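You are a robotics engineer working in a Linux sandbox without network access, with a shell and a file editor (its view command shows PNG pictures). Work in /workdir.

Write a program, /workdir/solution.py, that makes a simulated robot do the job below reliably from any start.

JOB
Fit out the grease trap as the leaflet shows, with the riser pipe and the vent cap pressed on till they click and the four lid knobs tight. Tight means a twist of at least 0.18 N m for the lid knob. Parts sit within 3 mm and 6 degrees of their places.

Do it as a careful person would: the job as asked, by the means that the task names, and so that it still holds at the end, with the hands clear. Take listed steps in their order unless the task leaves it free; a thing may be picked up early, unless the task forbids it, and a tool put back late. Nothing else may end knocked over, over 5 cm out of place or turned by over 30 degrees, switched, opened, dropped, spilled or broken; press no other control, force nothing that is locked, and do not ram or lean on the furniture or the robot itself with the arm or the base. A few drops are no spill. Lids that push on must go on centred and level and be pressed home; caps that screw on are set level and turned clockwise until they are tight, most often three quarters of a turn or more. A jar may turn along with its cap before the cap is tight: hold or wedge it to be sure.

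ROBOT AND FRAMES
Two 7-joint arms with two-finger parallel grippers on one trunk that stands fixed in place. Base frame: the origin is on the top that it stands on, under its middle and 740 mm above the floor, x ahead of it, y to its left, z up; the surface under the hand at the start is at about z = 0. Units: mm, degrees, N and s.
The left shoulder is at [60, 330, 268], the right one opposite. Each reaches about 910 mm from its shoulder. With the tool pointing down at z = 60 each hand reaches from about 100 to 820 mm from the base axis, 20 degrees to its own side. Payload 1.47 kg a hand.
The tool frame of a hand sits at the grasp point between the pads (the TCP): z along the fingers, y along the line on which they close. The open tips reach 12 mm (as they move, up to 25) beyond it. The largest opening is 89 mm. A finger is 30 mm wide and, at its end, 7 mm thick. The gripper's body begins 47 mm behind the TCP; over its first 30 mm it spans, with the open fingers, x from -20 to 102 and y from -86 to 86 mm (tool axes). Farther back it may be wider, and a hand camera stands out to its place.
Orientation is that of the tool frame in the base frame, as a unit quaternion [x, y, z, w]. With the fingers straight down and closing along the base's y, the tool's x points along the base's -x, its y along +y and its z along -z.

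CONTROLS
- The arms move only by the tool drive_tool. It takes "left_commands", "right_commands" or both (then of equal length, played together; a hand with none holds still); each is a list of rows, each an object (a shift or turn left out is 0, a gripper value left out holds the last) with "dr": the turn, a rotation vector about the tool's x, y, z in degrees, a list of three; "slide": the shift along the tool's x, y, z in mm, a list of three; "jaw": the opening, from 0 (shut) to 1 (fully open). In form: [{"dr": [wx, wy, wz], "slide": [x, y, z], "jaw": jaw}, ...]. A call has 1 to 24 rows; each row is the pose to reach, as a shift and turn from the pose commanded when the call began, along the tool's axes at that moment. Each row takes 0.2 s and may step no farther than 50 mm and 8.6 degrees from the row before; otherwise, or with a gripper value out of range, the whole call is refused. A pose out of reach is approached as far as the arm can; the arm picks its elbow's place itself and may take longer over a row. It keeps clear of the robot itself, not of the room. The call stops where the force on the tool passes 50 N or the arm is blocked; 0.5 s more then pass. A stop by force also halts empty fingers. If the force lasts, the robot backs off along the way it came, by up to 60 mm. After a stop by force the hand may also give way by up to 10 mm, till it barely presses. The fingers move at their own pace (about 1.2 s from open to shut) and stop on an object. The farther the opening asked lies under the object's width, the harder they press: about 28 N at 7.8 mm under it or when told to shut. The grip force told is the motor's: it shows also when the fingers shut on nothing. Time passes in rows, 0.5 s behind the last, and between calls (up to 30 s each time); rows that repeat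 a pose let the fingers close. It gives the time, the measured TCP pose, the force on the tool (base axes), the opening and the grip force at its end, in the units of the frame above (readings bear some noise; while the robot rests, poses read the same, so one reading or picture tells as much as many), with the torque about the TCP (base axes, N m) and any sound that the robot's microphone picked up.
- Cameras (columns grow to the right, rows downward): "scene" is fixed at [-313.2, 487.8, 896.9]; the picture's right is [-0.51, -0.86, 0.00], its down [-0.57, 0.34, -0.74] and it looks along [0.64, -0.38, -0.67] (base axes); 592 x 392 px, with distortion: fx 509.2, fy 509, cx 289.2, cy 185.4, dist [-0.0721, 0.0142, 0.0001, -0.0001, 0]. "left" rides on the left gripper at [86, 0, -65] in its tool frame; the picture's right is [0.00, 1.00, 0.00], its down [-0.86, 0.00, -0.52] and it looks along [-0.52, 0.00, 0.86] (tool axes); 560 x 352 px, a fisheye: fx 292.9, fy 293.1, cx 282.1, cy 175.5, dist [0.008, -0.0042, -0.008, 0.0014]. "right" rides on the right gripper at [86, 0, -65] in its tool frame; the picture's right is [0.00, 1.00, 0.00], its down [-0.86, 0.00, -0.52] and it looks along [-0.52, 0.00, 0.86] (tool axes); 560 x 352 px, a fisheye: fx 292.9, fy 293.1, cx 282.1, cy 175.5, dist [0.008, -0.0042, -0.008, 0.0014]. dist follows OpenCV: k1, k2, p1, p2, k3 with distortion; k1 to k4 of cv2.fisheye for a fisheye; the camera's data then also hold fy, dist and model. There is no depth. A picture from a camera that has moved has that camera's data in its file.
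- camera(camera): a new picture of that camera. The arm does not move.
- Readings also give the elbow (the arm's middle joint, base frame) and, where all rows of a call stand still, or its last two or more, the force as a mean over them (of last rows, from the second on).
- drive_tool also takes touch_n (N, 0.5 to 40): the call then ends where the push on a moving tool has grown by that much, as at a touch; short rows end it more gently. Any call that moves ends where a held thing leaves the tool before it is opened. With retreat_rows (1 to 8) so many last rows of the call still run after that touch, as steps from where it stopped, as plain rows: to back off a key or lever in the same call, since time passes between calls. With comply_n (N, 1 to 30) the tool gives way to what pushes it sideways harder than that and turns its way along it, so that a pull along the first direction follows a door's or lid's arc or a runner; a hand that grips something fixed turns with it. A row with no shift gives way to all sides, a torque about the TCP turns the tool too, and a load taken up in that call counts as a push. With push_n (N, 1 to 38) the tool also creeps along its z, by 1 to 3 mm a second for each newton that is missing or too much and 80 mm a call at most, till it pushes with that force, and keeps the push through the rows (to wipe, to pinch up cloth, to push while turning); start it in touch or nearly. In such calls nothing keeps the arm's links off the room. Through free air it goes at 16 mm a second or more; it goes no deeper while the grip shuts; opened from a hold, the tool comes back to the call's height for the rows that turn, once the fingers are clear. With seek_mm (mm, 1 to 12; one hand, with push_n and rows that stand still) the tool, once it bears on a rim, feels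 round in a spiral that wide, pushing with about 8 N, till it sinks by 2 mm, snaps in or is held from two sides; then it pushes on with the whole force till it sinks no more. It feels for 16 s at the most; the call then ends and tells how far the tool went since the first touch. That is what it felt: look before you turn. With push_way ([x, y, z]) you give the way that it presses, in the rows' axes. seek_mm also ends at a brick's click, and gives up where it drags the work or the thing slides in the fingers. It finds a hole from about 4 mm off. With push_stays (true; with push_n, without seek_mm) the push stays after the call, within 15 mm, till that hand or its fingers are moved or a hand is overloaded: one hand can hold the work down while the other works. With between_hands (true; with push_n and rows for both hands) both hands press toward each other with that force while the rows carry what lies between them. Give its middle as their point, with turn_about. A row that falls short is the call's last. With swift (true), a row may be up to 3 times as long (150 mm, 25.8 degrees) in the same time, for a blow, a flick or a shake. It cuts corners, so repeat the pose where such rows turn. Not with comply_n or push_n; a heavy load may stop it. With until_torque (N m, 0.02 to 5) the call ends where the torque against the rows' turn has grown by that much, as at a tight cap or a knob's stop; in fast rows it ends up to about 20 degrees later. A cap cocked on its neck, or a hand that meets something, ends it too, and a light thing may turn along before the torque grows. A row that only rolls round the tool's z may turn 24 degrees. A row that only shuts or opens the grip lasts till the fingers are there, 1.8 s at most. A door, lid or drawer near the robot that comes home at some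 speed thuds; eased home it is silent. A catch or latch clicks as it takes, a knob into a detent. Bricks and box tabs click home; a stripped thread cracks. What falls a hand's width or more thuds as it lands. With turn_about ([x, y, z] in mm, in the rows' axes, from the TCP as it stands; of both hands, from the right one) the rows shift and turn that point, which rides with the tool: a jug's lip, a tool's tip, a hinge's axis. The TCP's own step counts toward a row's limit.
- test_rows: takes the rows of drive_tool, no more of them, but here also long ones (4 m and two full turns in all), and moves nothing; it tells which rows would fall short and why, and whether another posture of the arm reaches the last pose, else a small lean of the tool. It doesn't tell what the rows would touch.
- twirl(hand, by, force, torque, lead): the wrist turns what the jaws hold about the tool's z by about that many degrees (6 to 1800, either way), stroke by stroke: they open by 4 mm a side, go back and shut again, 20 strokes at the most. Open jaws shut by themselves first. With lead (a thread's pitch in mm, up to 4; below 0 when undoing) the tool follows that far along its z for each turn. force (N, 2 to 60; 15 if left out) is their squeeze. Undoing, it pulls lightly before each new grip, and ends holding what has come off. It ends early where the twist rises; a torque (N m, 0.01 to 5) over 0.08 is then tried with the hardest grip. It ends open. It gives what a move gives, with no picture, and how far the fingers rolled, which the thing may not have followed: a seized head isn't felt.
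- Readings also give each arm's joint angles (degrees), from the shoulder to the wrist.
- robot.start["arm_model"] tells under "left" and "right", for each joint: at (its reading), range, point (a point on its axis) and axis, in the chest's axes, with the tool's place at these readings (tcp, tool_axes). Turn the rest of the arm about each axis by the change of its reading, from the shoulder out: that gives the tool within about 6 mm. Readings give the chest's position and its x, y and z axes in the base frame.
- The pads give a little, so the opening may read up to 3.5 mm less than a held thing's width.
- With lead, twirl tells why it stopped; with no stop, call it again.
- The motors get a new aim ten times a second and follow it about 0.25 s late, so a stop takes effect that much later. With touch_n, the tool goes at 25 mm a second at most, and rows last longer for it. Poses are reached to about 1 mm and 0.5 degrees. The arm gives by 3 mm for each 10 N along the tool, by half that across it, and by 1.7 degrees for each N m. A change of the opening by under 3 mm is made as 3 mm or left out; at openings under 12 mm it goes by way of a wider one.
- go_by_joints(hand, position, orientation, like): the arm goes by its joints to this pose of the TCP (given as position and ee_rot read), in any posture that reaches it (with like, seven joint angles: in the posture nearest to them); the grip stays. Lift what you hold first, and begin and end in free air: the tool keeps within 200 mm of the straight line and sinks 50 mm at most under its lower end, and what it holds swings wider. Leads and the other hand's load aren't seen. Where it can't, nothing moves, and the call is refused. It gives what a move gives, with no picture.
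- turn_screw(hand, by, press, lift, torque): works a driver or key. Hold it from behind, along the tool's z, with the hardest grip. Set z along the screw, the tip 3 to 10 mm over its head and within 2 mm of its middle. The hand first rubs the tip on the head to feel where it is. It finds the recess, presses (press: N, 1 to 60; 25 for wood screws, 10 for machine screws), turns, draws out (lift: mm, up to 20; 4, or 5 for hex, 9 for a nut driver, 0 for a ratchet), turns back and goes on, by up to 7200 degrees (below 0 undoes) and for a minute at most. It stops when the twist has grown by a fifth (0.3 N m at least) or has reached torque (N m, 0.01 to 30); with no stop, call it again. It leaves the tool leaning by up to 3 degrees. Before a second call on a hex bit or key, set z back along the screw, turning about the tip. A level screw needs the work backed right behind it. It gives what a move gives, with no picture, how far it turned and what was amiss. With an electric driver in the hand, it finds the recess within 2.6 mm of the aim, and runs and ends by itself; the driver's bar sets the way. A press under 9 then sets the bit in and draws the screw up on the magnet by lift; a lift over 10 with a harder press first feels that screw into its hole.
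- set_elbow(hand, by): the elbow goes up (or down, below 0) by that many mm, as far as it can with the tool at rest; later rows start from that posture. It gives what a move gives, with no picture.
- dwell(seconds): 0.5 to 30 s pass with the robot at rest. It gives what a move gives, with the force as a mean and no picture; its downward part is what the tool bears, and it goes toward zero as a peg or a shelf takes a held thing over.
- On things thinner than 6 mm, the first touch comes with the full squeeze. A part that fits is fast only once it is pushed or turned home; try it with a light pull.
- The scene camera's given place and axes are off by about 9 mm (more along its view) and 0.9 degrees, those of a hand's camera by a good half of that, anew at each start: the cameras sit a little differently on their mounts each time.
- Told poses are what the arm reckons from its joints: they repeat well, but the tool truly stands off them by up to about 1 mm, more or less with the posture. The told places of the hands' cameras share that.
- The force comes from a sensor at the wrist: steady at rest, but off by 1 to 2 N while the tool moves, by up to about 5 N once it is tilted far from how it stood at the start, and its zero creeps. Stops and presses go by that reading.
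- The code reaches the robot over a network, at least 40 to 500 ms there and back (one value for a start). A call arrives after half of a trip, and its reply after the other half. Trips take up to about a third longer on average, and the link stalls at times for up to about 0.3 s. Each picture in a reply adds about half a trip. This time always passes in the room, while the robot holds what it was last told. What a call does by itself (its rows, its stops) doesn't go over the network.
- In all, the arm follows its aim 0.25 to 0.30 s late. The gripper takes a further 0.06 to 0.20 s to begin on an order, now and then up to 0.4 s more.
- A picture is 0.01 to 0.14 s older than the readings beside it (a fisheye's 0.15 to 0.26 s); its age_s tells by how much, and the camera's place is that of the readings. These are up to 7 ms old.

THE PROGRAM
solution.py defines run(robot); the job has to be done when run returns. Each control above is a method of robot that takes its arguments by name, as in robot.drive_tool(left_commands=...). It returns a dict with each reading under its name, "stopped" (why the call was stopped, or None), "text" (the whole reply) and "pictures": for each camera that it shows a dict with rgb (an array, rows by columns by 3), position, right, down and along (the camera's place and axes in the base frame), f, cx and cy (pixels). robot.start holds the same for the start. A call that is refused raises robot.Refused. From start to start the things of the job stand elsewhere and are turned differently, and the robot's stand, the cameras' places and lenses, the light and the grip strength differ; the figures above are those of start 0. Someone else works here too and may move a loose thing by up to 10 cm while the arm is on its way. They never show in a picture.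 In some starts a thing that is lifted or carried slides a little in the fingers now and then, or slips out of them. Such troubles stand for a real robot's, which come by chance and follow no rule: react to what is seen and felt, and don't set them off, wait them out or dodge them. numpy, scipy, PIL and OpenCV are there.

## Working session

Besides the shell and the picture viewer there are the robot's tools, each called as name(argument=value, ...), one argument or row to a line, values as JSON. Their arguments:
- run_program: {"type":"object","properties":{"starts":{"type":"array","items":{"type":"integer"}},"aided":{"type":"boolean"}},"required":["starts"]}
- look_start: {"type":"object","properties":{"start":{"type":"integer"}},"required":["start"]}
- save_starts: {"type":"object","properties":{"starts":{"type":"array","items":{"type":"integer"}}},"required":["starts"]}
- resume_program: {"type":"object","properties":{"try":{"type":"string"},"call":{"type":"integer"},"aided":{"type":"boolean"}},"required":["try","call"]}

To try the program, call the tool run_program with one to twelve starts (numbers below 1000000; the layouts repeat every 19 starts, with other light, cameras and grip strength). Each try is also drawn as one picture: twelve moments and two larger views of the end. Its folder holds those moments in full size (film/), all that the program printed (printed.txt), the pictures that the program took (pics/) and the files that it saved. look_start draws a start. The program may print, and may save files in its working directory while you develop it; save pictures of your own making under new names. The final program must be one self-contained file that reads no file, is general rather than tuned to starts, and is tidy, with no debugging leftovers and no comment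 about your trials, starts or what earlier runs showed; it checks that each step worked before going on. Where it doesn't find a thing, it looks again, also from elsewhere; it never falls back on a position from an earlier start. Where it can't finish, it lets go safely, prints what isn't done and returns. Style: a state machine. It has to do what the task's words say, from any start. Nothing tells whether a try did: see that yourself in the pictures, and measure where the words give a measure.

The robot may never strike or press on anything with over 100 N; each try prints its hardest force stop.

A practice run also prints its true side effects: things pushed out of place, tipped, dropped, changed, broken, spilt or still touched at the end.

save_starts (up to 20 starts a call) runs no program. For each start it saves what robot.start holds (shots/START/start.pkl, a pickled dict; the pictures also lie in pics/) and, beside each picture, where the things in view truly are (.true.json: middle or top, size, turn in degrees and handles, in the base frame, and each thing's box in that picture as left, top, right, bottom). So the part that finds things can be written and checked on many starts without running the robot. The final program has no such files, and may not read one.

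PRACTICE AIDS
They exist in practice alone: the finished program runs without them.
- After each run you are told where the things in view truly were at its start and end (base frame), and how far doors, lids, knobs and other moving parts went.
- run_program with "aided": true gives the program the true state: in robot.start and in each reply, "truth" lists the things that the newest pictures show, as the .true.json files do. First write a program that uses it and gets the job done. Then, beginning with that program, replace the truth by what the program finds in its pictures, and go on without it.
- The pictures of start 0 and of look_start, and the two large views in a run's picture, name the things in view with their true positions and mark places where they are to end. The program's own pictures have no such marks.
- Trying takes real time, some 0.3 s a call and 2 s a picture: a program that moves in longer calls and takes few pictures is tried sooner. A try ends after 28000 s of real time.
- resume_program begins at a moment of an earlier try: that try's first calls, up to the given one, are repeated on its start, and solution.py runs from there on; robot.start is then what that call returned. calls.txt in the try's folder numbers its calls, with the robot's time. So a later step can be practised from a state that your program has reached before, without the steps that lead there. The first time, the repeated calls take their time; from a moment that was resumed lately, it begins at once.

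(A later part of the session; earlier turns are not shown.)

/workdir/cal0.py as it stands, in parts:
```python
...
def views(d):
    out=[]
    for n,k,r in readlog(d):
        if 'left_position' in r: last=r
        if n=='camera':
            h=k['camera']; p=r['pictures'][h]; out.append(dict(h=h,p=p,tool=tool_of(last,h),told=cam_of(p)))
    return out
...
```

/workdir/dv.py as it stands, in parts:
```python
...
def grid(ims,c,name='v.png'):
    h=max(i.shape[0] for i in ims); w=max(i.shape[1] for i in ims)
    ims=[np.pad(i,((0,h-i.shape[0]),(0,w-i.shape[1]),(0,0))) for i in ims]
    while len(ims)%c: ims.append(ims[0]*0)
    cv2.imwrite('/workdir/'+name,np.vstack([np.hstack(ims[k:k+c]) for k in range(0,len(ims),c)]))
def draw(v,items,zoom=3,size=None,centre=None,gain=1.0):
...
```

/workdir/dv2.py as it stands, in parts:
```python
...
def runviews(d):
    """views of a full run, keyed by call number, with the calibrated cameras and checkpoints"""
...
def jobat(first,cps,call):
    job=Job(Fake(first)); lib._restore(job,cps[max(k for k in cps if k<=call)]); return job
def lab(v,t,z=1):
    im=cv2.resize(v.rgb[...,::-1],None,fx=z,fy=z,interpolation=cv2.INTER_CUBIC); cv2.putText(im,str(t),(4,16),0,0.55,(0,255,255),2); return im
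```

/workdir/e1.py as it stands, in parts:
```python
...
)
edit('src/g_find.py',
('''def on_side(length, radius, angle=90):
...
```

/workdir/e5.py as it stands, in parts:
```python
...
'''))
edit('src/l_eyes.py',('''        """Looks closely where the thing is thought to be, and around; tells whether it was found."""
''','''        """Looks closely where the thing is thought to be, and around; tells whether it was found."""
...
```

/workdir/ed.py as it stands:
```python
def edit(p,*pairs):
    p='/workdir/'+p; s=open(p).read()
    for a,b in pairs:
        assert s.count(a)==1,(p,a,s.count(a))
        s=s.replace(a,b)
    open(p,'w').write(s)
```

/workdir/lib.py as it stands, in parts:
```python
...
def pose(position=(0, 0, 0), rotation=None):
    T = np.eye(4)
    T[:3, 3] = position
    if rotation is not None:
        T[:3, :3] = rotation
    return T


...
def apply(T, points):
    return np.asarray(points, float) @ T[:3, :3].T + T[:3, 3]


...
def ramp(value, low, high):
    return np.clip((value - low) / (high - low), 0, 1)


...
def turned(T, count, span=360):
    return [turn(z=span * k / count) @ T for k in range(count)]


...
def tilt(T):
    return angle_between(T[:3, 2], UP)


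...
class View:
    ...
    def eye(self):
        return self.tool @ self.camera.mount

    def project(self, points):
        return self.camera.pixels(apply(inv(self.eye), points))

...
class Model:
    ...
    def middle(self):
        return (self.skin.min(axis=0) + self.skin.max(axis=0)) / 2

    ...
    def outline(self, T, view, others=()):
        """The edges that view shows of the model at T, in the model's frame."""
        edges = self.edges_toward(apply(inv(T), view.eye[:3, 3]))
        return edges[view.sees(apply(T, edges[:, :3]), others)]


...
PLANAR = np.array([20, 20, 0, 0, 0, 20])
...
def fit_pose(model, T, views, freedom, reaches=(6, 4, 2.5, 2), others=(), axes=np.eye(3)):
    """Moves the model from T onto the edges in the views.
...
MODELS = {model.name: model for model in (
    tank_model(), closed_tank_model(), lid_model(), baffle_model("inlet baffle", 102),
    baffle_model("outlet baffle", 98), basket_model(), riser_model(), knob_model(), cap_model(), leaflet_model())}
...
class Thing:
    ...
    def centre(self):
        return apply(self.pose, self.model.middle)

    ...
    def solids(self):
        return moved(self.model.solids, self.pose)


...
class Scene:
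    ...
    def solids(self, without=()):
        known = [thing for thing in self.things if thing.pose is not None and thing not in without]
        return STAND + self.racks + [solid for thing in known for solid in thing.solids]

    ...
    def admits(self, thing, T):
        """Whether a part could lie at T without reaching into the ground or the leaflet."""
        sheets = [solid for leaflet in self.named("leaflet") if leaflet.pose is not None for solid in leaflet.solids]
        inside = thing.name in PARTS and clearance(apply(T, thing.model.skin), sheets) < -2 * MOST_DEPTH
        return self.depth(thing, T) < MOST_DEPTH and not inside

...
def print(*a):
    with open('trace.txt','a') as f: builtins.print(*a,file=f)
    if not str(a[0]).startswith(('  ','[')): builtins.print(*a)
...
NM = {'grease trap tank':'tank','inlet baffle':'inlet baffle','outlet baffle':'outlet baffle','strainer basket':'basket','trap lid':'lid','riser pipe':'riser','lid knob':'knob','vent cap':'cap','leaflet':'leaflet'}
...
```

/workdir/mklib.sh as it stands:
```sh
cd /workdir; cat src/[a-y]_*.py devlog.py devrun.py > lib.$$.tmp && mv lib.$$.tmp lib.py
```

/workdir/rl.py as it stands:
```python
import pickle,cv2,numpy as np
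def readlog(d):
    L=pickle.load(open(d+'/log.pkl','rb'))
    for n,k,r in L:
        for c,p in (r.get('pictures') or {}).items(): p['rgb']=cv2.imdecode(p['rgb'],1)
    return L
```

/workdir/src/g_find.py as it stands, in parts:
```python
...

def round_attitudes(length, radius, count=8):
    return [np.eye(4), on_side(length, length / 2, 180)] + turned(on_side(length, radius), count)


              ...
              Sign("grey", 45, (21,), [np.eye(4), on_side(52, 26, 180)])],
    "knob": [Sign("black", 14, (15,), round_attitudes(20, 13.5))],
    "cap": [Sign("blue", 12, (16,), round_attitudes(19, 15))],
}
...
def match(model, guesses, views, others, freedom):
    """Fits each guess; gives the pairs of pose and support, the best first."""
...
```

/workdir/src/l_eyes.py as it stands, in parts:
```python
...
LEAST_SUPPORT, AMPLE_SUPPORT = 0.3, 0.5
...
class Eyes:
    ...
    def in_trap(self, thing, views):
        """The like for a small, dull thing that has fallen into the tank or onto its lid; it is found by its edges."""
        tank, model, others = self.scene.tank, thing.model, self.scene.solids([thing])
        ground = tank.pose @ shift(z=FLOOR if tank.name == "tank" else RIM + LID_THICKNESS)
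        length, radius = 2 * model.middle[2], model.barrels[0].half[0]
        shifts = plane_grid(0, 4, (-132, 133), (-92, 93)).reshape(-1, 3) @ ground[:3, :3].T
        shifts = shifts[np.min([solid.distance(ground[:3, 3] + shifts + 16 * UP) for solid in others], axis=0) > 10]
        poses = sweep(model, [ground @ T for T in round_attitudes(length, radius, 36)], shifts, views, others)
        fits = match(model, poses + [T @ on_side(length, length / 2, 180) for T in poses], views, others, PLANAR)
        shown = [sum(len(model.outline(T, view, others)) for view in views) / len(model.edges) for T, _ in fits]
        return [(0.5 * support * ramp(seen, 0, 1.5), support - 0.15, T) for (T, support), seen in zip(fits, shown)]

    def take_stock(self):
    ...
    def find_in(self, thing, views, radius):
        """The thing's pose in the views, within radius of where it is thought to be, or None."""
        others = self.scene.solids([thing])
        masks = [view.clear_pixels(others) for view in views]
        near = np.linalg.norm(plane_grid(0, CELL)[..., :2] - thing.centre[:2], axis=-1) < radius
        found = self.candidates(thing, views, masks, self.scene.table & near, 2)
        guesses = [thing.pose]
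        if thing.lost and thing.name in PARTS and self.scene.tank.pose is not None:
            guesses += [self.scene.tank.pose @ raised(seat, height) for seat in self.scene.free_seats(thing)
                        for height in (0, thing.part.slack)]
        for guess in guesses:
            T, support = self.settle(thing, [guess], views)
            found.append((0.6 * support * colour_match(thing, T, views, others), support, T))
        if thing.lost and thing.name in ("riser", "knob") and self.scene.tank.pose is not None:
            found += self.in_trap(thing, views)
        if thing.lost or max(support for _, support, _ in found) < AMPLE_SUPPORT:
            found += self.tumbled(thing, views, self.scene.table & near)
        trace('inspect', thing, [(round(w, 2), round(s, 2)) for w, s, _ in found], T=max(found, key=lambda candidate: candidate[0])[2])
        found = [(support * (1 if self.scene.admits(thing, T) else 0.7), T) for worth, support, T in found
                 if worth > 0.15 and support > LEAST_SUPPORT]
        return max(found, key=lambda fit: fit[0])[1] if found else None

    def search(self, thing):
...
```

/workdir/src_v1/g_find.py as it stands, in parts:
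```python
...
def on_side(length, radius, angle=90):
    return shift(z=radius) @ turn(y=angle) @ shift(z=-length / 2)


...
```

```bash
cd /workdir; for s in 167 171; do echo == $s; awk '/DROPPED knob/{f=1} f{print; n++} n>48{exit}' runs/047_start$s/trace.txt | cut -c1-210; done
```

```text
== 167
DROPPED knob share 0.52 [251. -25. 231.]
Setback in INSERT: dropped on purpose
[151 t299 cpu74] RECOVER knob
Setback in RECOVER: the knob slipped out of the fingers
[151 t299 cpu74] RECOVER knob
[151 t299 cpu74] LOCATE knob
   161 inspect knob [(0.4, 0.53), (0.1, 0.28), (0.02, 0.08), (0.03, 0.07), (0.03, 0.07), (0.02, 0.04), (0.01, 0.03), (0.03, 0.06), (0.03, 0.07), (0.06, 0.15), (0.03, 0.11), ((0.1), 0.06), ((0.08), 0.01), ((0.07
   161 refit knob (0.77, 0.79, 3.0) at [194.8 212.3  18. ] t0.0 err [ 0.8 -3.7  0. ] true t0
   161 refit cap (0.79, 0.96, 2.9) at [296.7 144.5  17.3] t0.0 err [-0.3 -2.5 -0.7] true t0
   161 refit riser (0.5, 0.99, 3.5) at [315.5  21.   27.3] t90.0 err [-0.5 -2.   0.3] true t92
   161 refit outlet baffle (0.61, 0.96, 3.6) at [405.5 192.8  57. ] t0.0 err [-1.5 -3.2  0. ] true t0 dyaw 0.3
   167 inspect knob [(0.33, 0.5), (0.24, 0.4)] at [186.4 152.8  12.7] t168.0 err [ 1.4 -0.2 -1.3] true t158
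[167 t337 cpu82] PLAN knob
[167 t337 cpu95] DRAG knob
   167 drag left (array([184.81, 150.86,  52.69]), 25, array([-3.44, -8.31,  0.  ])) 
   177 dragged left (array([181.6, 142.4,  51.7]), array([-1.3, -0.6,  1.6]), '') 
[179 t381 cpu95] LOCATE knob
   189 inspect knob [(0.37, 0.51), (0.33, 0.57), (0.0, 0.0), (0.0, 0.0), (0.03, 0.08), (0.03, 0.07), (0.0, 0.0), (0.0, 0.0), (0.0, 0.0), (0.0, 0.0), ((0.07), 0.17), ((0.04), 0.12), ((0.0), -0.12), ((0.0), -0.15
   189 refit knob (0.76, 0.67, 0.8) at [195.5 214.9  18. ] t0.0 err [-0.5 -0.1  0. ] true t0
   189 refit cap (0.82, 0.98, 1.2) at [298.2 147.   17.2] t0.0 err [ 0.2 -0.  -0.8] true t0
   189 refit riser (0.53, 0.99, 1.1) at [317.4  23.6  27.3] t90.0 err [-0.6  0.6  0.3] true t92
   189 refit outlet baffle (0.6, 0.95, 1.2) at [407.7 196.7  57. ] t0.0 err [-0.3  0.7  0. ] true t0 dyaw 0.3
   195 inspect knob [(0.31, 0.43), (0.28, 0.47)] at [185.  152.4  10. ] t180.0 err [ 0.  -0.6 -4. ] true t160
[195 t409 cpu102] PLAN knob
[195 t409 cpu111] DRAG knob
   195 drag left (array([184.41, 150.05,  52.69]), 25, array([-20.33,  -8.42,   0.  ])) 
   201 dragged left (array([164.9, 141.3,  38.6]), array([-0.7,  0.3,  0.2]), '') 
[203 t438 cpu111] LOCATE knob
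   213 inspect knob [(0.34, 0.48), (0.12, 0.35), (0.01, 0.1), (0.0, 0.0), (0.0, 0.0), (0.02, 0.04), (0.02, 0.05), (0.0, 0.0), (0.0, 0.0), (0.17, 0.35), (0.2, 0.41), ((0.1), 0.19), ((0.11), 0.17), ((0.08), 0.08)
   213 refit knob (0.75, 0.67, 0.6) at [195.5 215.2  18. ] t0.0 err [-0.5  0.2  0. ] true t0
   213 refit cap (0.74, 0.97, 1.1) at [298.2 147.3  17.2] t0.0 err [ 0.2  0.3 -0.8] true t0
   213 refit riser (0.51, 0.99, 1.2) at [317.8  23.8  27.3] t90.0 err [-0.2  0.8  0.3] true t92
   213 refit outlet baffle (0.43, 0.0, 1.0) at [407.6 196.5  57. ] t0.0 err [-1.4  0.5 -0. ] true t0 dyaw 0.1
   213 inspect outlet baffle [(0.0, 0.57)] at [409.1 200.2  61.4] t3.6 err [0.1 4.2 4.4] true t0 dyaw 3.2
   219 inspect knob [(0.28, 0.39), (0.1, 0.29), (0.23, 0.4)] at [184.1 151.9  10. ] t180.0 err [ 0.1 -0.1 -4. ] true t161
[219 t468 cpu119] PLAN knob
   plan knob right lean 128 w 27 cost 25.1 (7.2 4.6) op 46 38 spot [244. 170.  30.] tilt 89
[219 t468 cpu129] PICK knob
   227 refit knob (0.31, 1.0, 1.6) at [185.5 151.2  10. ] t180.0 err [ 1.5 -0.8 -4. ] true t161
   230 gripped right 28.1 
[232 t507 cpu129] SET_DOWN knob
   236 load knob [(0.36, [0.5, 0.2, -1.4, 0.0, -0.0, 0.0]), (0.5, [1.0, 0.4, -1.9, 0.0, 9.2, -0.0])] at [244.  177.9 205.3] t99.3 err [-1.   0.9 -1.7] true t109
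   238 set down right -0.8 
[241 t527 cpu129] LOCATE knob
   247 inspect knob [(0.37, 0.44), (0.07, 0.17)] at [246.8 168.3  21.5] t90.0 err [ 0.8 -1.7  1.5] true t55
[247 t535 cpu130] PLAN knob
   plan knob right lean 90 w 27 cost 14.5 (2.0 3.5) op 46 38 seat+0 [ 419. -261.  125.] tilt 0
[247 t535 cpu133] PICK knob
   252 refit knob (0.33, 0.84, 3.0) at [245.  170.6  21.5] t90.0 err [-1.   0.6  1.5] true t55
== 171
DROPPED knob share 0.70 [225.  45. 348.]
Setback in INSERT: dropped on purpose
[145 t330 cpu73] RECOVER knob
Setback in RECOVER: the knob slipped out of the fingers
[145 t330 cpu73] RECOVER knob
[145 t330 cpu73] LOCATE knob
   156 inspect knob [(0.43, 0.6), (0.13, 0.29), (0.0, 0.05), (0.2, 0.39), (0.2, 0.39), (0.02, 0.05), (0.02, 0.04), (0.18, 0.38), (0.02, 0.06), (0.1, 0.28), (0.05, 0.12), ((0.09), 0.03), ((0.08), 0.01), ((0.07),
   156 refit riser (0.6, 0.96, 1.6) at [316.  166.3  34. ] t180.0 err [-1.   1.3  0. ] true t0
   156 refit cap (0.8, 0.98, 1.7) at [303.9 222.7  17.2] t0.0 err [-1.1  0.7 -0.8] true t0
   156 refit knob (0.82, 0.73, 2.3) at [196.5 314.   18. ] t0.0 err [-2.5  1.   0. ] true t0
   163 inspect knob [(0.41, 0.56), (0.13, 0.26), (0.32, 0.53)] at [205.2 176.6  16.5] t168.5 err [0.2 0.6 0.5] true t151
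[163 t372 cpu81] PLAN knob
   plan knob right lean 128 w 27 cost 25.1 (6.9 5.3) op 46 38 spot [246. 180.  30.] tilt 89
[163 t372 cpu94] PICK knob
   169 refit knob (0.51, 1.0, 1.4) at [204.5 175.4  16.5] t168.5 err [-0.5 -0.6  0.5] true t151
   173 gripped right 27.5 
[175 t416 cpu94] SET_DOWN knob
   179 load knob [(0.51, [2.7, 0.0, -1.3, -0.0, -0.0, -0.0]), (0.6, [-5.7, 0.5, 4.4, 0.0, -4.4, -0.0])] at [263.  180.3 204.2] t85.6 err [5.  0.3 0.2] true t112
   181 set down right -4.9 
[184 t440 cpu94] LOCATE knob
   190 inspect knob [(0.4, 0.48), (0.02, 0.11)] at [237.9 182.4  18. ] t0.0 err [ 1.9  0.4 -2. ] true t55
[190 t450 cpu96] PLAN knob
   plan knob right lean 0 w 27 cost 5.2 (1.3 3.9) op 46 38 seat+0 [249.  41. 124.] tilt 0
[190 t450 cpu99] PICK knob
   195 refit knob (0.29, 0.88, 0.5) at [237.5 182.6  18. ] t0.0 err [ 1.5  0.6 -2. ] true t55
   198 gripped right 30.1 
[200 t480 cpu99] INSERT knob
   203 load knob [(0.29, [0.1, -0.1, -2.3, 0.0, -0.0, -0.0]), (0.39, [-0.4, 0.4, -2.0, -0.0, 1.7, -0.0])] at [249.1  41.8 197. ] t1.7 err [1.1 2.8 0. ] true t55
   203 refit closed tank (0.69, 0.99, 1.7) at [334.2 -57.8  67. ] t0.0 err [-0.8  2.2  0. ] true t0 dyaw 0.3
   207 load knob [(0.3, [0.4, -0.4, -0.2, -0.0, 0.0, -0.0]), (0.33, [-3.0, -0.6, 1.6, 0.0, -10.8, 0.0])] at [248.8  41.2 156.4] t0.2 err [1.8 2.2 0.4] true t54
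   207 refit closed tank (0.6, 1.0, 0.4) at [334.2 -57.9  67. ] t0.0 err [-0.8  2.1  0. ] true t0 dyaw 0.3
   209 inserted right ((12.1), array([0.7, 0.3, 0.7])) 
   211 load knob [(0.3, [0.6, -0.9, -0.6, -0.0, 0.0, -0.0]), (0.4, [-0.8, -1.0, -0.2, 0.0, -8.5, -0.0])] at [250.3  43.  143.3] t8.4 err [2.3 3.  0.3] true t55
   211 refit closed tank (0.56, 0.99, 2.7) at [333.5 -56.8  67. ] t0.0 err [-1.5  3.2  0. ] true t0 dyaw -0.2
   214 inserted right ((11.6), array([1.5, 1.8, 0.9])) 
   215 sought right ((-0.1), array([0.7, 0.6, 0.8])) 
[218 t522 cpu100] SCREW knob
   223 refit closed tank (0.63, 0.99, 3.3) at [334.8 -57.5  67. ] t0.0 err [-0.2  2.5  0. ] true t0 dyaw 0.4
   223 refit knob (0.28, 0.85, 4.7) at [249.8  40.1 135.3] t0.0 err [-11.2   3.1   1.3] true t90
   223 refit knob (0.27, 0.81, 1.7) at [248.6  41.9 133.4] t0.0 err [-12.4   4.9  -0.6] true t90
Setback in SCREW: the right hand was stopped on its way down: stopped in row 2 (right hand): the force on the tool changed by as much as was asked; the commanded pose now lies on the row's line, as far along as
[225 t532 cpu100] RECOVER knob
[226 t534 cpu100] SCREW knob
   230 refit closed tank (0.6, 0.99, 1.9) at [334.2 -57.9  67. ] t0.0 err [-0.8  2.1  0. ] true t0 dyaw 0.8
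   230 refit knob (0.31, 0.89, 3.0) at [249.4  40.9 133.5] t0.0 err [-12.6   3.9  -0.5] true t90
   230 refit knob (0.32, 0.84, 3.6) at [248.5  42.3 131.8] t0.0 err [-13.5   5.3  -2.2] true t90
Setback in SCREW: the right hand was stopped on its way down: stopped in row 2 (right hand): the force on the tool changed by as much as was asked; the commanded pose now lies on the row's line, as far along as
[232 t542 cpu100] RECOVER knob
[233 t543 cpu100] SCREW knob
```

```bash
cd /workdir; cat dv2.py dv.py; for s in 167; do echo == $s; awk '/^\[247 t535 cpu133/{f=1} f{print; n++} n>34{exit}' runs/047_start$s/trace.txt | cut -c1-100,190-300; done; grep -h "load knob" runs/042*/trace.txt | sed 's/.*\[(\(0\.[0-9]*\),.*), (\(0\.[0-9]*\),.*/\1 \2/' | awk '{m=($1>$2)?$1:$2; print m}' | sort -n | awk '{a[NR]=$1} END{print NR,a[1],a[2],a[3],a[5],a[int(NR/10)],a[int(NR/2)],a[NR]}'
```

```text
from dv import *
import lib
def runviews(d):
    """views of a full run, keyed by call number, with the calibrated cameras and checkpoints"""
    L=readlog(d); first=pickle.load(open(d+'/first.pkl','rb')); cams={h:Camera(first['pictures'][h]) for h in HANDS}
    cps={k:pickle.loads(v) for k,v in pickle.load(open(d+'/cps.pkl','rb')).items()}
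    for h,v in zip(HANDS,cps[max(cps)]['hands']): cams[h].mount,cams[h].gains=v['mount'],v['gains']
    V={}; i=int(open(d+'/base.txt').read()) if os.path.exists(d+'/base.txt') else 0; R={}
    for n,k,r in L:
        if n not in('start','note'): i+=1
        R[i]=(n,k,r)
        if 'left_position' in r: last=r
        if n=='camera' and k['camera'] in HANDS:
            h=k['camera']; v=View(cams[h],r['pictures'][h]['rgb'],tool_of(last,h),last[h+'_opening']); v.hand=h; v.truth=r.get('truth'); V[i]=v
    return V,cps,R,first
class Fake:
    Refused=ZeroDivisionError
    def __init__(s,start): s.start=start
def jobat(first,cps,call):
    job=Job(Fake(first)); lib._restore(job,cps[max(k for k in cps if k<=call)]); return job
def lab(v,t,z=1):
    im=cv2.resize(v.rgb[...,::-1],None,fx=z,fy=z,interpolation=cv2.INTER_CUBIC); cv2.putText(im,str(t),(4,16),0,0.55,(0,255,255),2); return im
import os; os.system('sh /workdir/mklib.sh')
from lib import *
from rl import readlog
import builtins,lib; print=lib.print=builtins.print
import pickle,time,sys
np.set_printoptions(suppress=True,precision=2,linewidth=170)
def tool_of(r,h): return pose(r[h+'_position'],Rotation.from_quat(r[h+'_ee_rot']).as_matrix())
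def dataset(d,cal=True):
    L=readlog(d); cams={h:Camera(L[0][2]['pictures'][h]) for h in HANDS}; V=[]; note={}; truth=None
    for n,k,r in L:
        if 'left_position' in r: last=r
        if n=='note':
            note=k
            if k['tag']=='truth': truth=k['things']
        if n=='camera' and k['camera'] in HANDS:
            h=k['camera']; v=View(cams[h],r['pictures'][h]['rgb'],tool_of(last,h),last[h+'_opening']); v.hand=h; v.note=note; v.tag=note.get('tag'); v.truth=r.get('truth'); V.append(v)
    if cal:
        f=d+'/cal.pkl'
        if not os.path.exists(f):
            for h in HANDS: calibrate(cams[h],[v for v in V if v.hand==h and v.tag=='survey'])
            pickle.dump({h:(c.mount,c.gains) for h,c in cams.items()},open(f,'wb'))
        for h,(m,g) in pickle.load(open(f,'rb')).items(): cams[h].mount,cams[h].gains=m,g
    return V,cams,truth,L
def six(T): return np.r_[T[:3,3],rotvec(T)]
DS=[f'runs/007_start{s}' for s in [0,1,3,4,5,6,7,10,13,17]]
def rect(v,T,ra,rb,res,grid=20,gain=1):
    # plane z=0 of T
    A,B=np.meshgrid(np.arange(ra[0],ra[1],res*np.sign(ra[1]-ra[0])),np.arange(rb[0],rb[1],res*np.sign(rb[1]-rb[0])))
    uv=v.project(apply(T,np.stack([A,B,0*A],-1))).astype(np.float32)
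    im=cv2.remap(v.rgb,uv,None,cv2.INTER_CUBIC)[...,::-1].copy()
    im=(255*(im/255.)**(1/gain)).astype(np.uint8); ov=im.copy()
    for x in range(-1000,1000,grid):
        i=np.argmin(abs(A[0]-x))
        if abs(A[0,i]-x)<res: cv2.line(ov,(i,0),(i,9999),(255,255,0),1); cv2.putText(im,str(x),(i+1,10),0,0.33,(0,0,255),1)
        i=np.argmin(abs(B[:,0]-x))
        if abs(B[i,0]-x)<res: cv2.line(ov,(0,i),(9999,i),(255,255,0),1); cv2.putText(im,str(x),(0,i-1),0,0.33,(0,0,255),1)
    return cv2.addWeighted(im,0.8,ov,0.2,0)
def grid(ims,c,name='v.png'):
    h=max(i.shape[0] for i in ims); w=max(i.shape[1] for i in ims)
    ims=[np.pad(i,((0,h-i.shape[0]),(0,w-i.shape[1]),(0,0))) for i in ims]
    while len(ims)%c: ims.append(ims[0]*0)
    cv2.imwrite('/workdir/'+name,np.vstack([np.hstack(ims[k:k+c]) for k in range(0,len(ims),c)]))
def draw(v,items,zoom=3,size=None,centre=None,gain=1.0):
    P=[v.project(apply(T,m.outline(T,v)[:,:3])) for m,T in items]
    A=np.vstack(P) if P else np.zeros((0,2))
    if centre is None: centre=(A.min(0)+A.max(0))/2 if len(A) else np.array([280,176])
    if size is None: size=(np.ptp(A,axis=0)+16) if len(A) else (100,100)
    size=np.array(size,float)*np.ones(2); o=np.array(centre)-size/2
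    im=cv2.warpAffine(v.rgb[...,::-1],np.array([[zoom,0,-o[0]*zoom],[0,zoom,-o[1]*zoom]]),tuple((size*zoom).astype(int)),flags=cv2.INTER_CUBIC)
    im=(255*(im/255.)**(1/gain)).astype(np.uint8)
    for k,p in enumerate(P):
        for x,y in (p-o)*zoom: cv2.circle(im,(int(x*16),int(y*16)),12,[(255,0,255),(0,255,0),(255,255,0)][k%3],-1,cv2.LINE_AA,4)
    return im
def fitdims(make,p,T,views,freedom,reaches=(4,3,2,2,1.5),sig=3.0):
    # make(params)->Model ; joint fit of dims and pose (world-frame twist about T origin)
    names=list(p); x=np.r_[[p[n] for n in names],np.zeros(6)].astype(float); x0=x.copy(); n=len(names)
    P=lambda x: pose(T[:3,3])@twist(x[n:])@pose(rotation=T[:3,:3])
    def alledges(x,v):
        m=make(**dict(zip(names,x))); eye=apply(inv(P(x)),v.eye[:3,3])
        return placed(P(x),np.vstack([m.edges]+[flanks(b,eye,1e9) if 0 else np.vstack([flanks(b,eye,b.half[2]*2/8.01)]) for b in m.barrels])),m
    for reach in reaches:
        data=[]
        for v in views:
            E,m=alledges(x,v); seen=v.sees(E[:,:3])
            for s in moved(m.solids,P(x)): seen&=~s.hides(E[:,:3],v.eye[:3,3],-0.45)
            if seen.sum()>5: data.append((v,seen,*search_edges(v,v.tones,E[seen],reach)))
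        def res(x): return np.concatenate([np.sum((v.project(alledges(x,v)[0][seen,:3])-f)*nn,1)*np.sqrt(s) for v,seen,f,nn,s in data]+[(x-x0)[:n]/sig,x[n:]/(np.array(freedom)+1e-4)/3])
        r=least_squares(res,x,loss='soft_l1',f_scale=0.3,max_nfev=6); x=r.x
    print({a:round(float(b),2) for a,b in zip(names,x)},'pose',P(x)[:3,3],rotvec(P(x)),'res',np.median(abs(r.fun)).round(2))
    return make(**dict(zip(names,x))),P(x)
def L(a,b,n): 
    return line(a,b,np.linalg.norm(np.subtract(a,b))/(n+.01))
def RC(x,y,z,n,m,x0=0):
    c=[(x0-x,-y,z),(x0+x,-y,z),(x0+x,y,z),(x0-x,y,z)]
    return np.vstack([L(c[i-1],c[i],n if i%2 else m) for i in range(4)])
def WF(x,y,z0,z1,n,m,k):
    return np.vstack([RC(x,y,z0,n,m),RC(x,y,z1,n,m)]+[L((a*x,b*y,z0),(a*x,b*y,z1),k) for a in(-1,1) for b in (-1,1)])
NM={'grease trap tank':'tank','inlet baffle':'inlet baffle','outlet baffle':'outlet baffle','strainer basket':'basket','trap lid':'lid','riser pipe':'riser','lid knob':'knob','vent cap':'cap','leaflet':'leaflet'}
== 167
[247 t535 cpu133] PICK knob
   252 refit knob (0.33, 0.84, 3.0) at [245.  170.6  21.5] t90.0 err [-1.   0.6  1.5] true t55
   255 gripped right 26.0 
[257 t559 cpu133] INSERT knob
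   261 load knob [(0.33, [1.2, 0.7, -1.2, 0.0, -0.0, 0.0]), (0.36, [0.8, 1.0, -0.2, 0.0, 3.7, 0.0])]
   265 load knob [(0.38, [12.0, 0.1, -0.8, -0.0, 0.0, -0.0]), (0.56, [9.8, -0.1, 0.1, -0.0, -10.4, -
   267 inserted right ((6.3), array([-0.5, -1.1, -0.5])) 
[270 t579 cpu134] SCREW knob
   276 refit closed tank (0.69, 0.99, 1.1) at [ 334.9 -161.2   67. ] t0.0 err [-0.1 -1.2  0. ] true 
   276 refit knob (0.11, 0.65, 1.9) at [ 420.3 -261.9  132.7] t0.0 err [ 21.3 -21.9  -1.3] true t90
   276 refit knob (0.11, 0.65, 1.7) at [ 419.8 -262.1  133.5] t0.0 err [ 20.8 -22.1  -0.5] true t90
Setback in SCREW: the knob is not in its place
[276 t587 cpu134] RECOVER knob
[277 t588 cpu134] LOCATE knob
   283 inspect knob [(0.05, 0.16), (0.04, 0.1), (0.04, 0.1)] at [ 293.9 -295.4   13.5] t90.0 err [-1
   293 inspect knob [(0.06, 0.14), (0.05, 0.13), (0.05, 0.12)] at [ 300.4 -296.6   13.5] t90.0 err [
   355 inspect knob [(0.0, 0.11), (0.0, 0.0), (0.0, 0.0), (0.0, 0.0), (0.0, 0.0), (0.06, 0.32), (0.1 -0.15)] at [ 236.2 -309.3  138. ] t0.0 err [-162.8  -69.3    4. ] true t90
   367 inspect knob [(0.1, 0.21), (0.09, 0.27), (0.08, 0.21), (0.0, 0.0), (0.24, 0.52), (0.0, 0.0), 0.3), ((0.22), 0.29), ((0.16), 0.28)] at [ 413.9 -243.8  138. ] t0.0 err [14.9 -3.8  4. ] true t90
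   374 inspect knob [(0.04, 0.09)] at [ 412.9 -245.4  138. ] t0.0 err [13.9 -5.4  4. ] true t90
   387 inspect knob [(0.06, 0.19), (0.04, 0.13), (0.05, 0.11)] at [ 363.4 -300.    13.5] t90.0 err [
   396 inspect knob [(0.27, 0.77), (0.12, 0.29), (0.16, 0.38), (0.05, 0.11), (0.02, 0.07), (0.02, 0., ((0.2), 0.25), ((0.19), 0.24), ((0.17), 0.19)] at [ 397.7 -238.4  135.3] t90.0 err [-1.3  1.6  1.3] true t90
   399 inspect knob [(0.19, 0.57), (0.11, 0.27), (0.34, 0.57)] at [ 252.3 -188.2   22.3] t108.0 err 
[399 t786 cpu161] PLAN knob
Setback in PLAN: no hand can take the knob as it lies
[399 t786 cpu168] RECOVER knob
[399 t786 cpu168] LOCATE knob
   405 inspect knob [(0.09, 0.21), (0.05, 0.18), (0.21, 0.35)] at [ 255.7 -191.4   16.4] t112.2 err 
[405 t800 cpu169] PLAN knob
Setback in PLAN: no hand can take the knob as it lies
[405 t800 cpu174] RECOVER knob
[405 t800 cpu174] LOCATE knob
   411 inspect knob [(0.1, 0.21), (0.04, 0.14), (0.2, 0.33)] at [ 253.9 -189.3   16.4] t112.2 err [-
[411 t814 cpu175] PLAN knob
Setback in PLAN: no hand can take the knob as it lies
[411 t814 cpu180] RECOVER knob
133 0.24 0.36 0.39 0.46 0.66 0.72 0.83
```

```bash
cd /workdir; for s in 160; do echo == $s; awk '/DROPPED knob/{f=1} f{print; n++} n>60{exit}' runs/047_start$s/trace.txt | grep -v "^\[\|refit \(cap\|basket\|.*baffle\)" | sed 's/\[(0.*)\] at/at/' | cut -c1-150; done
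```

```text
== 160
DROPPED knob share 0.29 [318.  11. 214.]
Setback in INSERT: dropped on purpose
Setback in RECOVER: the knob slipped out of the fingers
   171 inspect knob at [247.5  29.1  21.5] t90.0 err [-0.5  0.1  0.5] true t90
   171 refit riser (0.43, 1.0, 0.9) at [326.7  37.8  27.3] t90.0 err [-0.3 -0.2  0.3] true t92
   177 inspect knob at [247.1  29.2  21.5] t90.0 err [-0.9  0.2  0.5] true t90
   plan knob right lean 90 w 27 cost 15.9 (3.8 1.1) op 46 38 spot [258.  84.  22.] tilt 89
   182 refit knob (0.55, 0.95, 1.5) at [248.2  29.9  21.5] t90.0 err [0.2 0.9 0.5] true t90
   185 gripped right 26.1 
   190 load knob at [269.2  84.9 198.1] t89.9 err [0.2 0.9 0.1] true t90
   192 set down right -1.6 
   201 inspect knob at [267.6  83.4  21.5] t90.0 err [-0.4 -0.6  0.5] true t90
   plan knob right lean 75 w 27 cost 14.0 (2.1 4.3) op 46 38 seat+0 [ 420. -260.  124.] tilt 0
   206 refit knob (0.57, 0.8, 1.3) at [267.6  84.5  21.5] t90.0 err [-0.4  0.5  0.5] true t90
Setback in PICK: the hand met something above the knob
   216 inspect knob at [268.   83.6  21.5] t90.0 err [-0.  -0.4  0.5] true t90
   plan knob right lean -75 w 27 cost 14.5 (2.5 4.5) op 46 38 seat+0 [250. -60. 124.] tilt 0
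   220 refit knob (0.6, 0.84, 0.5) at [268.4  83.5  21.5] t90.0 err [ 0.4 -0.5  0.5] true t90
Setback in PICK: the hand met something above the knob
   230 inspect knob at [267.8  83.4  21.5] t90.0 err [-0.2 -0.6  0.5] true t90
   plan knob left lean 75 w 27 cost 14.6 (2.6 4.1) op 46 38 seat+0 [250. -60. 124.] tilt 0
   238 refit knob (0.56, 0.78, 1.5) at [268.2  84.6  21.5] t90.0 err [0.2 0.6 0.5] true t90
Setback in PICK: the hand met something above the knob
   248 inspect knob at [268.5  83.8  21.5] t90.0 err [ 0.5 -0.2  0.5] true t90
   plan knob left lean -75 w 27 cost 14.3 (2.6 4.2) op 46 38 seat+0 [250. -60. 124.] tilt 0
   252 refit knob (0.63, 0.83, 0.2) at [268.7  83.8  21.5] t90.0 err [ 0.7 -0.2  0.5] true t90
Setback in PICK: the hand met something above the knob
   262 inspect knob at [268.2  83.9  21.5] t90.0 err [ 0.2 -0.1  0.5] true t90
   plan knob right lean 90 w 20 cost 14.0 (1.5 1.8) op 39 31 spot [268.  74.  22.] tilt 89
   270 refit knob (0.57, 0.96, 0.5) at [268.2  83.4  21.5] t90.0 err [ 0.2 -0.6  0.5] true t90
Setback in PICK: the hand met something above the knob
   283 inspect knob at [268.2  84.   21.5] t90.0 err [0.2 0.  0.5] true t90
```

```bash
cd /workdir; cat > t82.py <<'EOF'
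from dv2 import *
V,cps,R,first=runviews('runs/047_start160')
ks=[k for k in V if 195<=k<=222]; print(ks)
job=jobat(first,cps,201)
print([ (t.name,t.centre.round()) for t in job.scene.things if t.pose is not None])
ims=[lab(V[k],k) for k in ks[:4]]
grid(ims,2)
EOF
python3 t82.py; python3 q1.py 047_start160 204 211 | cut -c1-330
```

```text
[198, 201, 206, 213, 216, 220]
[('closed tank', array([ 335., -160.,   78.])), ('leaflet', array([ 614., -161.,  132.])), ('inlet baffle', array([397., 245.,  59.])), ('outlet baffle', array([407., 196.,  57.])), ('basket', array([460., 113.,  58.])), ('riser', array([327.,  38.,  27.])), ('knob', array([268.,  83.,  22.])), ('knob', array([259., 218.,  18.])), ('knob', array([434., 366.,  10.])), ('knob', array([339., 318.,  10.])), ('cap', array([332., 116.,  17.]))]
204 drive_tool right {'touch_n': 6.0, 'rows': (8, {'slide': [-36.5, 0.0, 136.3], 'dr': [0.0, 0.0, 0.0]})} t 483.5 [281.8, 83.3, 75.5] [54.0, 18.0, 3.0, 120.0, 15.0, 51.0, -133.0] F [0.1, 0.0, -0.3] op 45.9 right joints allow a turn about the tool's z of: [340.0, -90.0]
205 dwell right {'seconds': 0.5} t 484.8 [281.7, 83.5, 75.6] [54.0, 18.0, 3.0, 120.0, 15.0, 51.0, -133.0] F [0.1, 0.0, -0.3] op 45.9 
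206 camera right {'camera': 'right'} t None None 0 F None op None taken
207 drive_tool right {'rows': (1, {'slide': [0.0, 1.5, 0.0], 'dr': [0.4, -0.0, -1.5]})} t 486.3 [281.8, 84.9, 75.6] [54.0, 19.0, 3.0, 119.0, 14.0, 52.0, -134.0] F [0.0, 0.1, -0.2] op 45.9 right joints allow a turn about the tool's z of: [340.0, -40.0]
208 drive_tool right {'touch_n': 4.0, 'rows': (4, {'slide': [-9.3, 0.0, 34.8], 'dr': [-0.0, -0.0, 0.0]})} t 487.8 [281.6, 85.0, 69.9] [54.0, 19.0, 3.0, 119.0, 14.0, 51.0, -134.0] F [-0.1, 0.1, 1.0] op 45.9 right joints allow a turn about the tool's z of: [340.0, -40.0] | stopped in row 2 (right hand): the force on the tool chang
209 drive_tool right {'rows': (4, {'slide': [7.8, 0.0, -29.0], 'dr': [0.0, 0.0, 0.0]})} t 489.5 [281.2, 84.6, 99.7] [54.0, 16.0, 4.0, 118.0, 14.0, 55.0, -133.0] F [0.1, 0.1, -0.2] op 45.9 right joints allow a turn about the tool's z of: [320.0, -40.0]
210 drive_tool right {'rows': (4, {'slide': [30.2, 0.0, -112.7], 'dr': [0.0, 0.0, 0.0]})} t 491.1 [281.7, 84.6, 217.4] [52.0, 7.0, 5.0, 109.0, 12.0, 72.0, -130.0] F [0.1, 0.1, 0.1] op 45.9 right joints allow a turn about the tool's z of: [300.0, -40.0]
211 go_by_joints right {'to': [276.0, 83.0, 173.0]} t 496.1 [276.5, 83.7, 173.5] [59.0, 3.0, 3.0, 123.0, -0.0, 54.0, 62.0] F [-0.1, 0.0, -0.2] op 45.9 
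[(77, 'thud'), (159, 'thud'), (407, 'thud'), (463, 'snap')]
```

View /workdir/v.png

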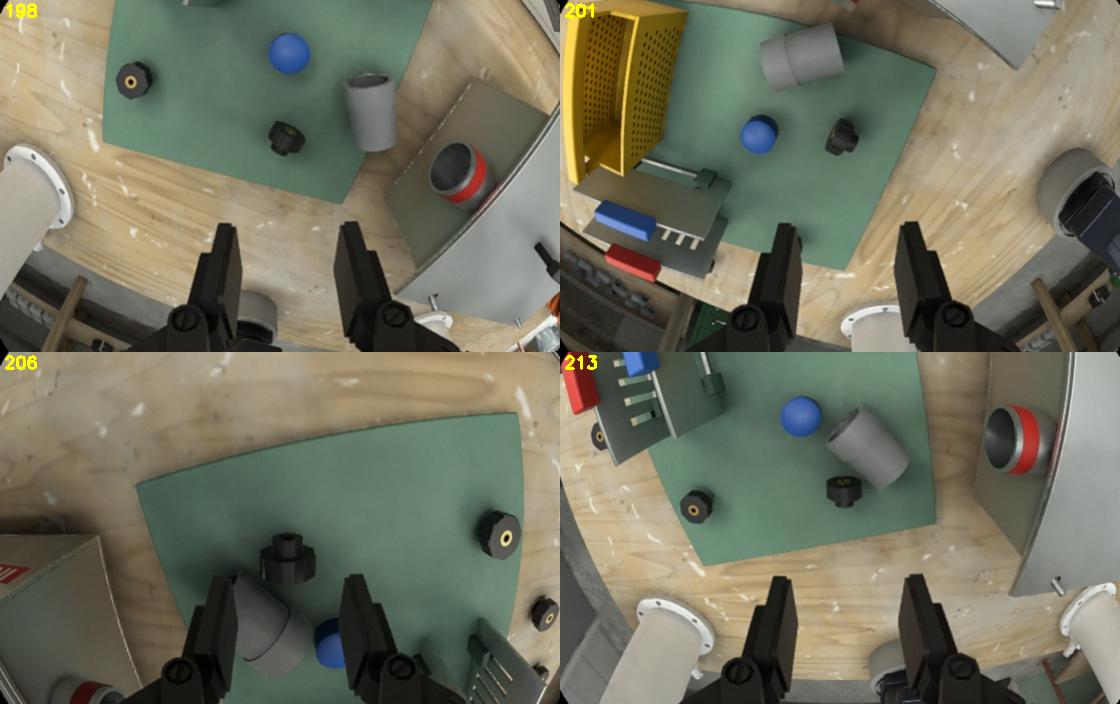

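```bash
cd /workdir; grep -h "^   396 inspect" runs/047_start167/trace.txt; grep -H "load knob" runs/042*/trace.txt | awk '{s=$0; sub(/.*knob \[\(/,"",s); a=s+0; sub(/.*\), \(/,"",s); b=s+0; if (a<0.55 && b<0.55) print substr($0,6,230)}'; awk '/DROPPED knob/{f=1} f{print; n++} n>30{exit}' runs/047_start169/trace.txt | grep inspect | cut -c1-330 | head -4
```

```text
   396 inspect knob [(0.27, 0.77), (0.12, 0.29), (0.16, 0.38), (0.05, 0.11), (0.02, 0.07), (0.02, 0.04), (0.01, 0.04), (0.13, 0.33), (0.06, 0.33), (0.04, 0.09), (0.03, 0.09), ((0.33), 0.51), ((0.2), 0.25), ((0.19), 0.24), ((0.17), 0.19)] at [ 397.7 -238.4  135.3] t90.0 err [-1.3  1.6  1.3] true t90
042_start119/trace.txt:   536 load knob [(0.32, [-0.2, 0.0, 0.2, -0.0, 0.0, -0.0]), (0.39, [-6.2, 0.7, 3.3, 0.0, -13.0, -0.0])] at [ 198.8 -310.7  144.6] t0.2
042_start122/trace.txt:   464 load knob [(0.37, [0.5, 1.5, -0.1, 0.0, -0.0, -0.0]), (0.47, [0.4, 1.7, 0.0, 0.0, 2.0, -0.0])] at [ 67.2 148.4 195.4] t177.9
042_start122/trace.txt:   501 load knob [(0.34, [0.1, -0.6, -0.0, 0.0, -0.0, -0.0]), (0.46, [-2.2, -0.1, 2.7, -0.0, 10.7, -0.0])] at [ 65.4 145.2 191.6] t169.2
042_start122/trace.txt:   539 load knob [(0.38, [0.1, -0.5, 0.1, -0.0, -0.0, 0.0]), (0.46, [0.9, -0.4, -0.6, -0.0, -1.2, 0.0])] at [ 68.3 143.2 195.1] t179.6
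042_start122/trace.txt:   575 load knob [(0.4, [-0.1, -0.5, 0.5, -0.0, -0.0, -0.0]), (0.49, [-0.9, -0.0, 2.1, 0.0, 12.2, 0.0])] at [254.4 143.7 203.1] t102.2
042_start122/trace.txt:   602 load knob [(0.49, [0.5, 0.7, 2.8, 0.0, -0.0, 0.0]), (0.54, [1.2, 0.7, 2.1, -0.0, -3.7, -0.0])] at [ 418.  -257.8  289.8] t0.3
042_start122/trace.txt:   606 load knob [(0.34, [4.5, -0.1, -3.4, -0.0, 0.0, -0.0]), (0.36, [0.9, 0.1, -1.8, 0.0, 15.3, 0.0])] at [ 419.  -263.9  151.4] t0.3
042_start122/trace.txt:   610 load knob [(0.2, [0.1, 0.5, -0.6, -0.0, -0.0, 0.0]), (0.24, [-0.2, 0.2, -0.1, 0.0, 4.9, 0.0])] at [ 418.9 -261.4  140. ] t0.3
   159 inspect knob [(0.09, 0.19), (0.03, 0.1), (0.01, 0.05), (0.05, 0.17), (0.04, 0.17), (0.0, 0.0), (0.0, 0.0), (0.02, 0.04), (0.02, 0.04), (0.0, 0.04), (0.0, 0.04), ((0.19), 0.24), ((0.11), 0.08), ((0.1), 0.06), ((0.1), 0.06)] at [ 323.3 -144.6  131. ] t0.0 err [ 1.3 -3.6 -2. ] true t55
   216 inspect knob [(0.08, 0.18), (0.06, 0.19), (0.09, 0.15), (0.03, 0.08), (0.03, 0.09), (0.23, 0.48), (0.23, 0.5), (0.07, 0.55), (0.07, 0.29), (0.16, 0.48), (0.18, 0.35), ((0.22), 0.4), ((0.19), 0.23), ((0.13), 0.21), ((0.13), 0.19)] at [ 172.5 -121.5  124.9] t24.6 err [-149.5   19.5   -8.1] true t55
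   222 inspect knob [(0.01, 0.03)] at [ 172.9 -121.8  124.9] t24.6 err [-149.1   19.2   -8.1] true t55
   231 inspect knob [(0.03, 0.1), (0.02, 0.09), (0.02, 0.05)] at [ -70.2 -229.9   10. ] t180.0 err [-392.2  -88.9 -123. ] true t55
```

```bash
cd /workdir; cat > /tmp/e.py <<'EOF'
from ed import edit
edit('src/g_find.py',
('''def round_attitudes(length, radius, count=8):
    return [np.eye(4), on_side(length, length / 2, 180)] + turned(on_side(length, radius), count)
''','''# The ways in which a round part lies: how high its middle is then, and how far its axis is tipped.
LYING = {"riser": [(19.3, 90)], "knob": [(13.5, 90), (11.8, 55)], "cap": [(15, 90)]}


def round_attitudes(name, count=8):
    length = 2 * MODELS[name].middle[2]
    lying = [T for height, angle in LYING[name] for T in turned(on_side(length, height, angle), count)]
    return [np.eye(4), on_side(length, length / 2, 180)] + lying
'''),
('round_attitudes(20, 13.5)','round_attitudes("knob")'),
('round_attitudes(19, 15)','round_attitudes("cap")'))
edit('src/l_eyes.py',
('''        length, radius = 2 * model.middle[2], model.barrels[0].half[0]
''','''        end_for_end = on_side(2 * model.middle[2], model.middle[2], 180)
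'''),
('''round_attitudes(length, radius, 36)], shifts, views, others)
        fits = match(model, poses + [T @ on_side(length, length / 2, 180) for T in poses], views, others, PLANAR)
        shown = [sum(len(model.outline(T, view, others)) for view in views) / len(model.edges) for T, _ in fits]
        return [(0.5 * support * ramp(seen, 0, 1.5), support - 0.15, T) for (T, support), seen in zip(fits, shown)]
''','''round_attitudes(thing.name, 36)], shifts, views, others)
        poses += [T @ end_for_end for T in poses if abs(tilt(T) - 55) > 5]
        return [(0.5 * support * ramp(self.exposure(thing, T, views), 0, 1.5), support - 0.15, T)
                for T, support in match(model, poses, views, others, PLANAR)]

    def exposure(self, thing, T, views):
        """How many edges the views together would show of the thing at T, as a share of all its edges."""
        others = self.scene.solids([thing])
        return sum(len(thing.model.outline(T, view, others)) for view in views) / len(thing.model.edges)
'''),
('''        found = [(support * (1 if self.scene.admits(thing, T) else 0.7), T) for worth, support, T in found
                 if worth > 0.15 and support > LEAST_SUPPORT]
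        return max(found, key=lambda fit: fit[0])[1] if found else None
''','''        self.dbg = found
        found = [(support * self.credit(thing, T, views), T) for worth, support, T in found
                 if worth > 0.15 and support > LEAST_SUPPORT]
        return max(found, key=lambda fit: fit[0])[1] if found else None

    def credit(self, thing, T, views):
        """Less than 1 for a pose that leaves the thing no room, or of which the views show little."""
        return (1 if self.scene.admits(thing, T) else 0.7) * ramp(self.exposure(thing, T, views) / len(views), -0.1, 0.4)
'''))
EOF
PYTHONPATH=. python3 /tmp/e.py; cat > t83.py <<'EOF'
from dv2 import *
def go(d,call,n,lost,guess=None,name='knob'):
    V,cps,R,first=runviews('runs/'+d); job=jobat(first,cps,call-1); th=job.thing
    ks=[k for k in V if k<=call][-n:]; views=[V[k] for k in ks]
    tr=[t for t in views[-1].truth if NM.get(t['name'])==name]
    if guess is not None: th.pose=pose(np.array(guess)-th.model.middle)
    th.lost=lost; t=min(tr,key=lambda t:np.linalg.norm(th.centre-t['centre'])); t0=time.time()
    T=job.eyes.find_in(th,views,150+110*lost); C=lambda T:apply(T,th.model.middle)
    print(d,call,'true',t['centre'],t['tilt'],'->',None if T is None else ((C(T)-t['centre']).round(1),round(tilt(T))),'%.0fs'%(time.time()-t0))
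    L=sorted(job.eyes.dbg,key=lambda c:-c[1])[:4]
    print('     ',' '.join('(w%.2f s%.2f c%.2f d%.0f t%.0f)'%(w,s,job.eyes.credit(th,T,views),np.linalg.norm(C(T)-t['centre']),tilt(T)) for w,s,T in L))
    return views,th,T
if __name__=='__main__':
    go('047_start167',247,2,False); go('047_start171',190,2,False); go('047_start169',159,3,True,(322,-141,133)); go('047_start167',396,3,True,(413,-245,138))
    go('047_start167',167,2,False,(186,152,13)); go('047_start171',163,2,False,(205,176,16)); go('047_start160',201,2,False)
EOF
python3 t83.py
```

```text
047_start167 247 true [246.0, 170.0, 20.0] 55 -> (array([ 0.7, -1.8, -0.2]), 55) 1s
      (w0.52 s0.63 c1.00 d2 t55) (w0.07 s0.17 c1.00 d12 t90)
047_start171 190 true [236.0, 182.0, 20.0] 55 -> (array([-1.1,  0.1, -0.2]), 55) 1s
      (w0.61 s0.73 c1.00 d1 t55) (w0.02 s0.11 c1.00 d22 t90)
047_start169 159 true [322.0, -141.0, 133.0] 55 -> (array([ 0.6,  0.4, -0.2]), 55) 9s
      (w0.29 s0.42 c1.00 d1 t55) (w0.20 s0.37 c1.00 d4 t0) (w0.19 s0.23 c1.00 d189 t55) (w0.18 s0.21 c1.00 d5 t55)
047_start167 396 true [399.0, -240.0, 134.0] 90 -> (array([-1.3,  0.7,  0.5]), 90) 9s
      (w0.27 s0.77 c0.62 d192 t99) (w0.35 s0.56 c1.00 d2 t90) (w0.20 s0.36 c1.00 d8 t27) (w0.13 s0.33 c0.83 d153 t16)
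047_start167 167 true [185.0, 153.0, 14.0] 158 -> (array([ 1.4, -0.2, -1.3]), 168) 1s
      (w0.33 s0.50 c1.00 d2 t168) (w0.10 s0.17 c1.00 d2 t0)
047_start171 163 true [205.0, 176.0, 16.0] 151 -> (array([  34.7, -138.1,   11. ]), 65) 1s
      (w0.33 s0.65 c1.00 d143 t65) (w0.41 s0.56 c1.00 d1 t168) (w0.20 s0.33 c1.00 d5 t15)
047_start160 201 true [268.0, 84.0, 21.0] 90 -> (array([-0.4, -0.6,  0.5]), 90) 1s
      (w0.45 s0.63 c1.00 d1 t90) (w0.33 s0.63 c1.00 d1 t90) (w0.06 s0.15 c1.00 d91 t90)
```

```bash
cd /workdir; cat > t84.py <<'EOF'
from dv2 import *
ims=[]
for d,call,n,P in (('047_start171',163,2,(240,38,27)),('047_start167',396,3,(252,-188,22)),('047_start171',163,2,(205,176,16)),('047_start167',167,2,(185,153,14))):
    V,cps,R,first=runviews('runs/'+d); ks=[k for k in V if k<=call][-n:][:2]
    for k in ks: ims.append(draw(V[k],[],zoom=3,size=90,centre=V[k].project(np.array(P,float)),gain=1.4))
grid(ims,4)
EOF
python3 t84.py
```

```text
(no output)
```

View /workdir/v.png

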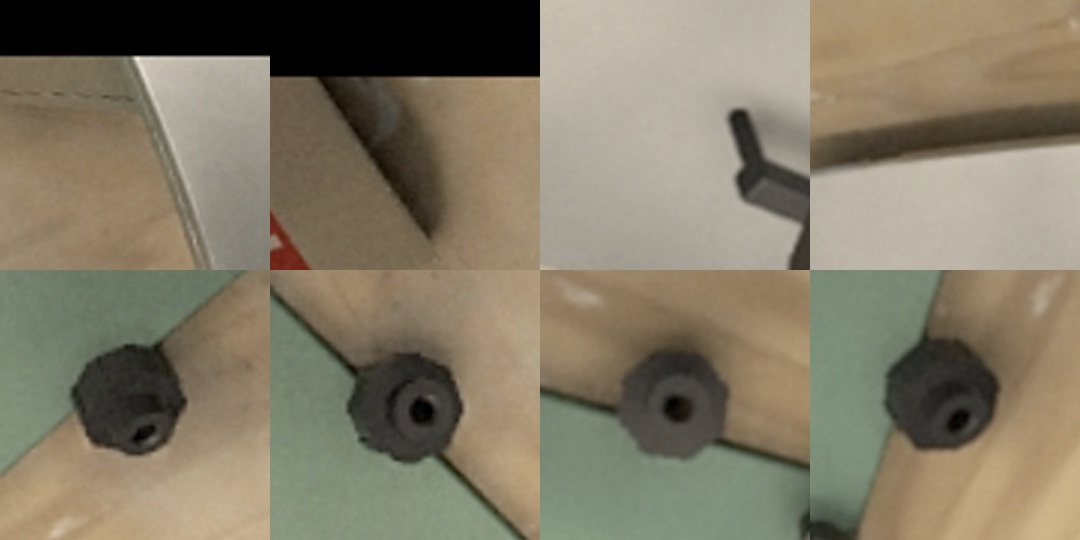

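```bash
cd /workdir; cat > t84.py <<'EOF'
from t83 import *
views,th,T=go('047_start171',163,2,False,(205,176,16)); print(apply(T,th.model.middle))
V,cps,R,first=runviews('runs/047_start171'); job=jobat(first,cps,162); others=job.scene.solids([job.thing])
print([len(th.model.outline(T,v,others)) for v in views],len(th.model.edges),fit_pose(th.model,T,views,PLANAR,(2,),others)[1])
grid([draw(v,[(th.model,T)],zoom=4,size=120,centre=v.project(apply(T,th.model.middle)),gain=1.4) for v in views],2)
EOF
python3 t84.py
```

```text
047_start171 163 true [205.0, 176.0, 16.0] 151 -> (array([  34.7, -138.1,   11. ]), 65) 1s
      (w0.33 s0.65 c1.00 d143 t65) (w0.41 s0.56 c1.00 d1 t168) (w0.20 s0.33 c1.00 d5 t15)
[239.65  37.93  26.99]
[22, 97] 104 0.5471816049447368
```

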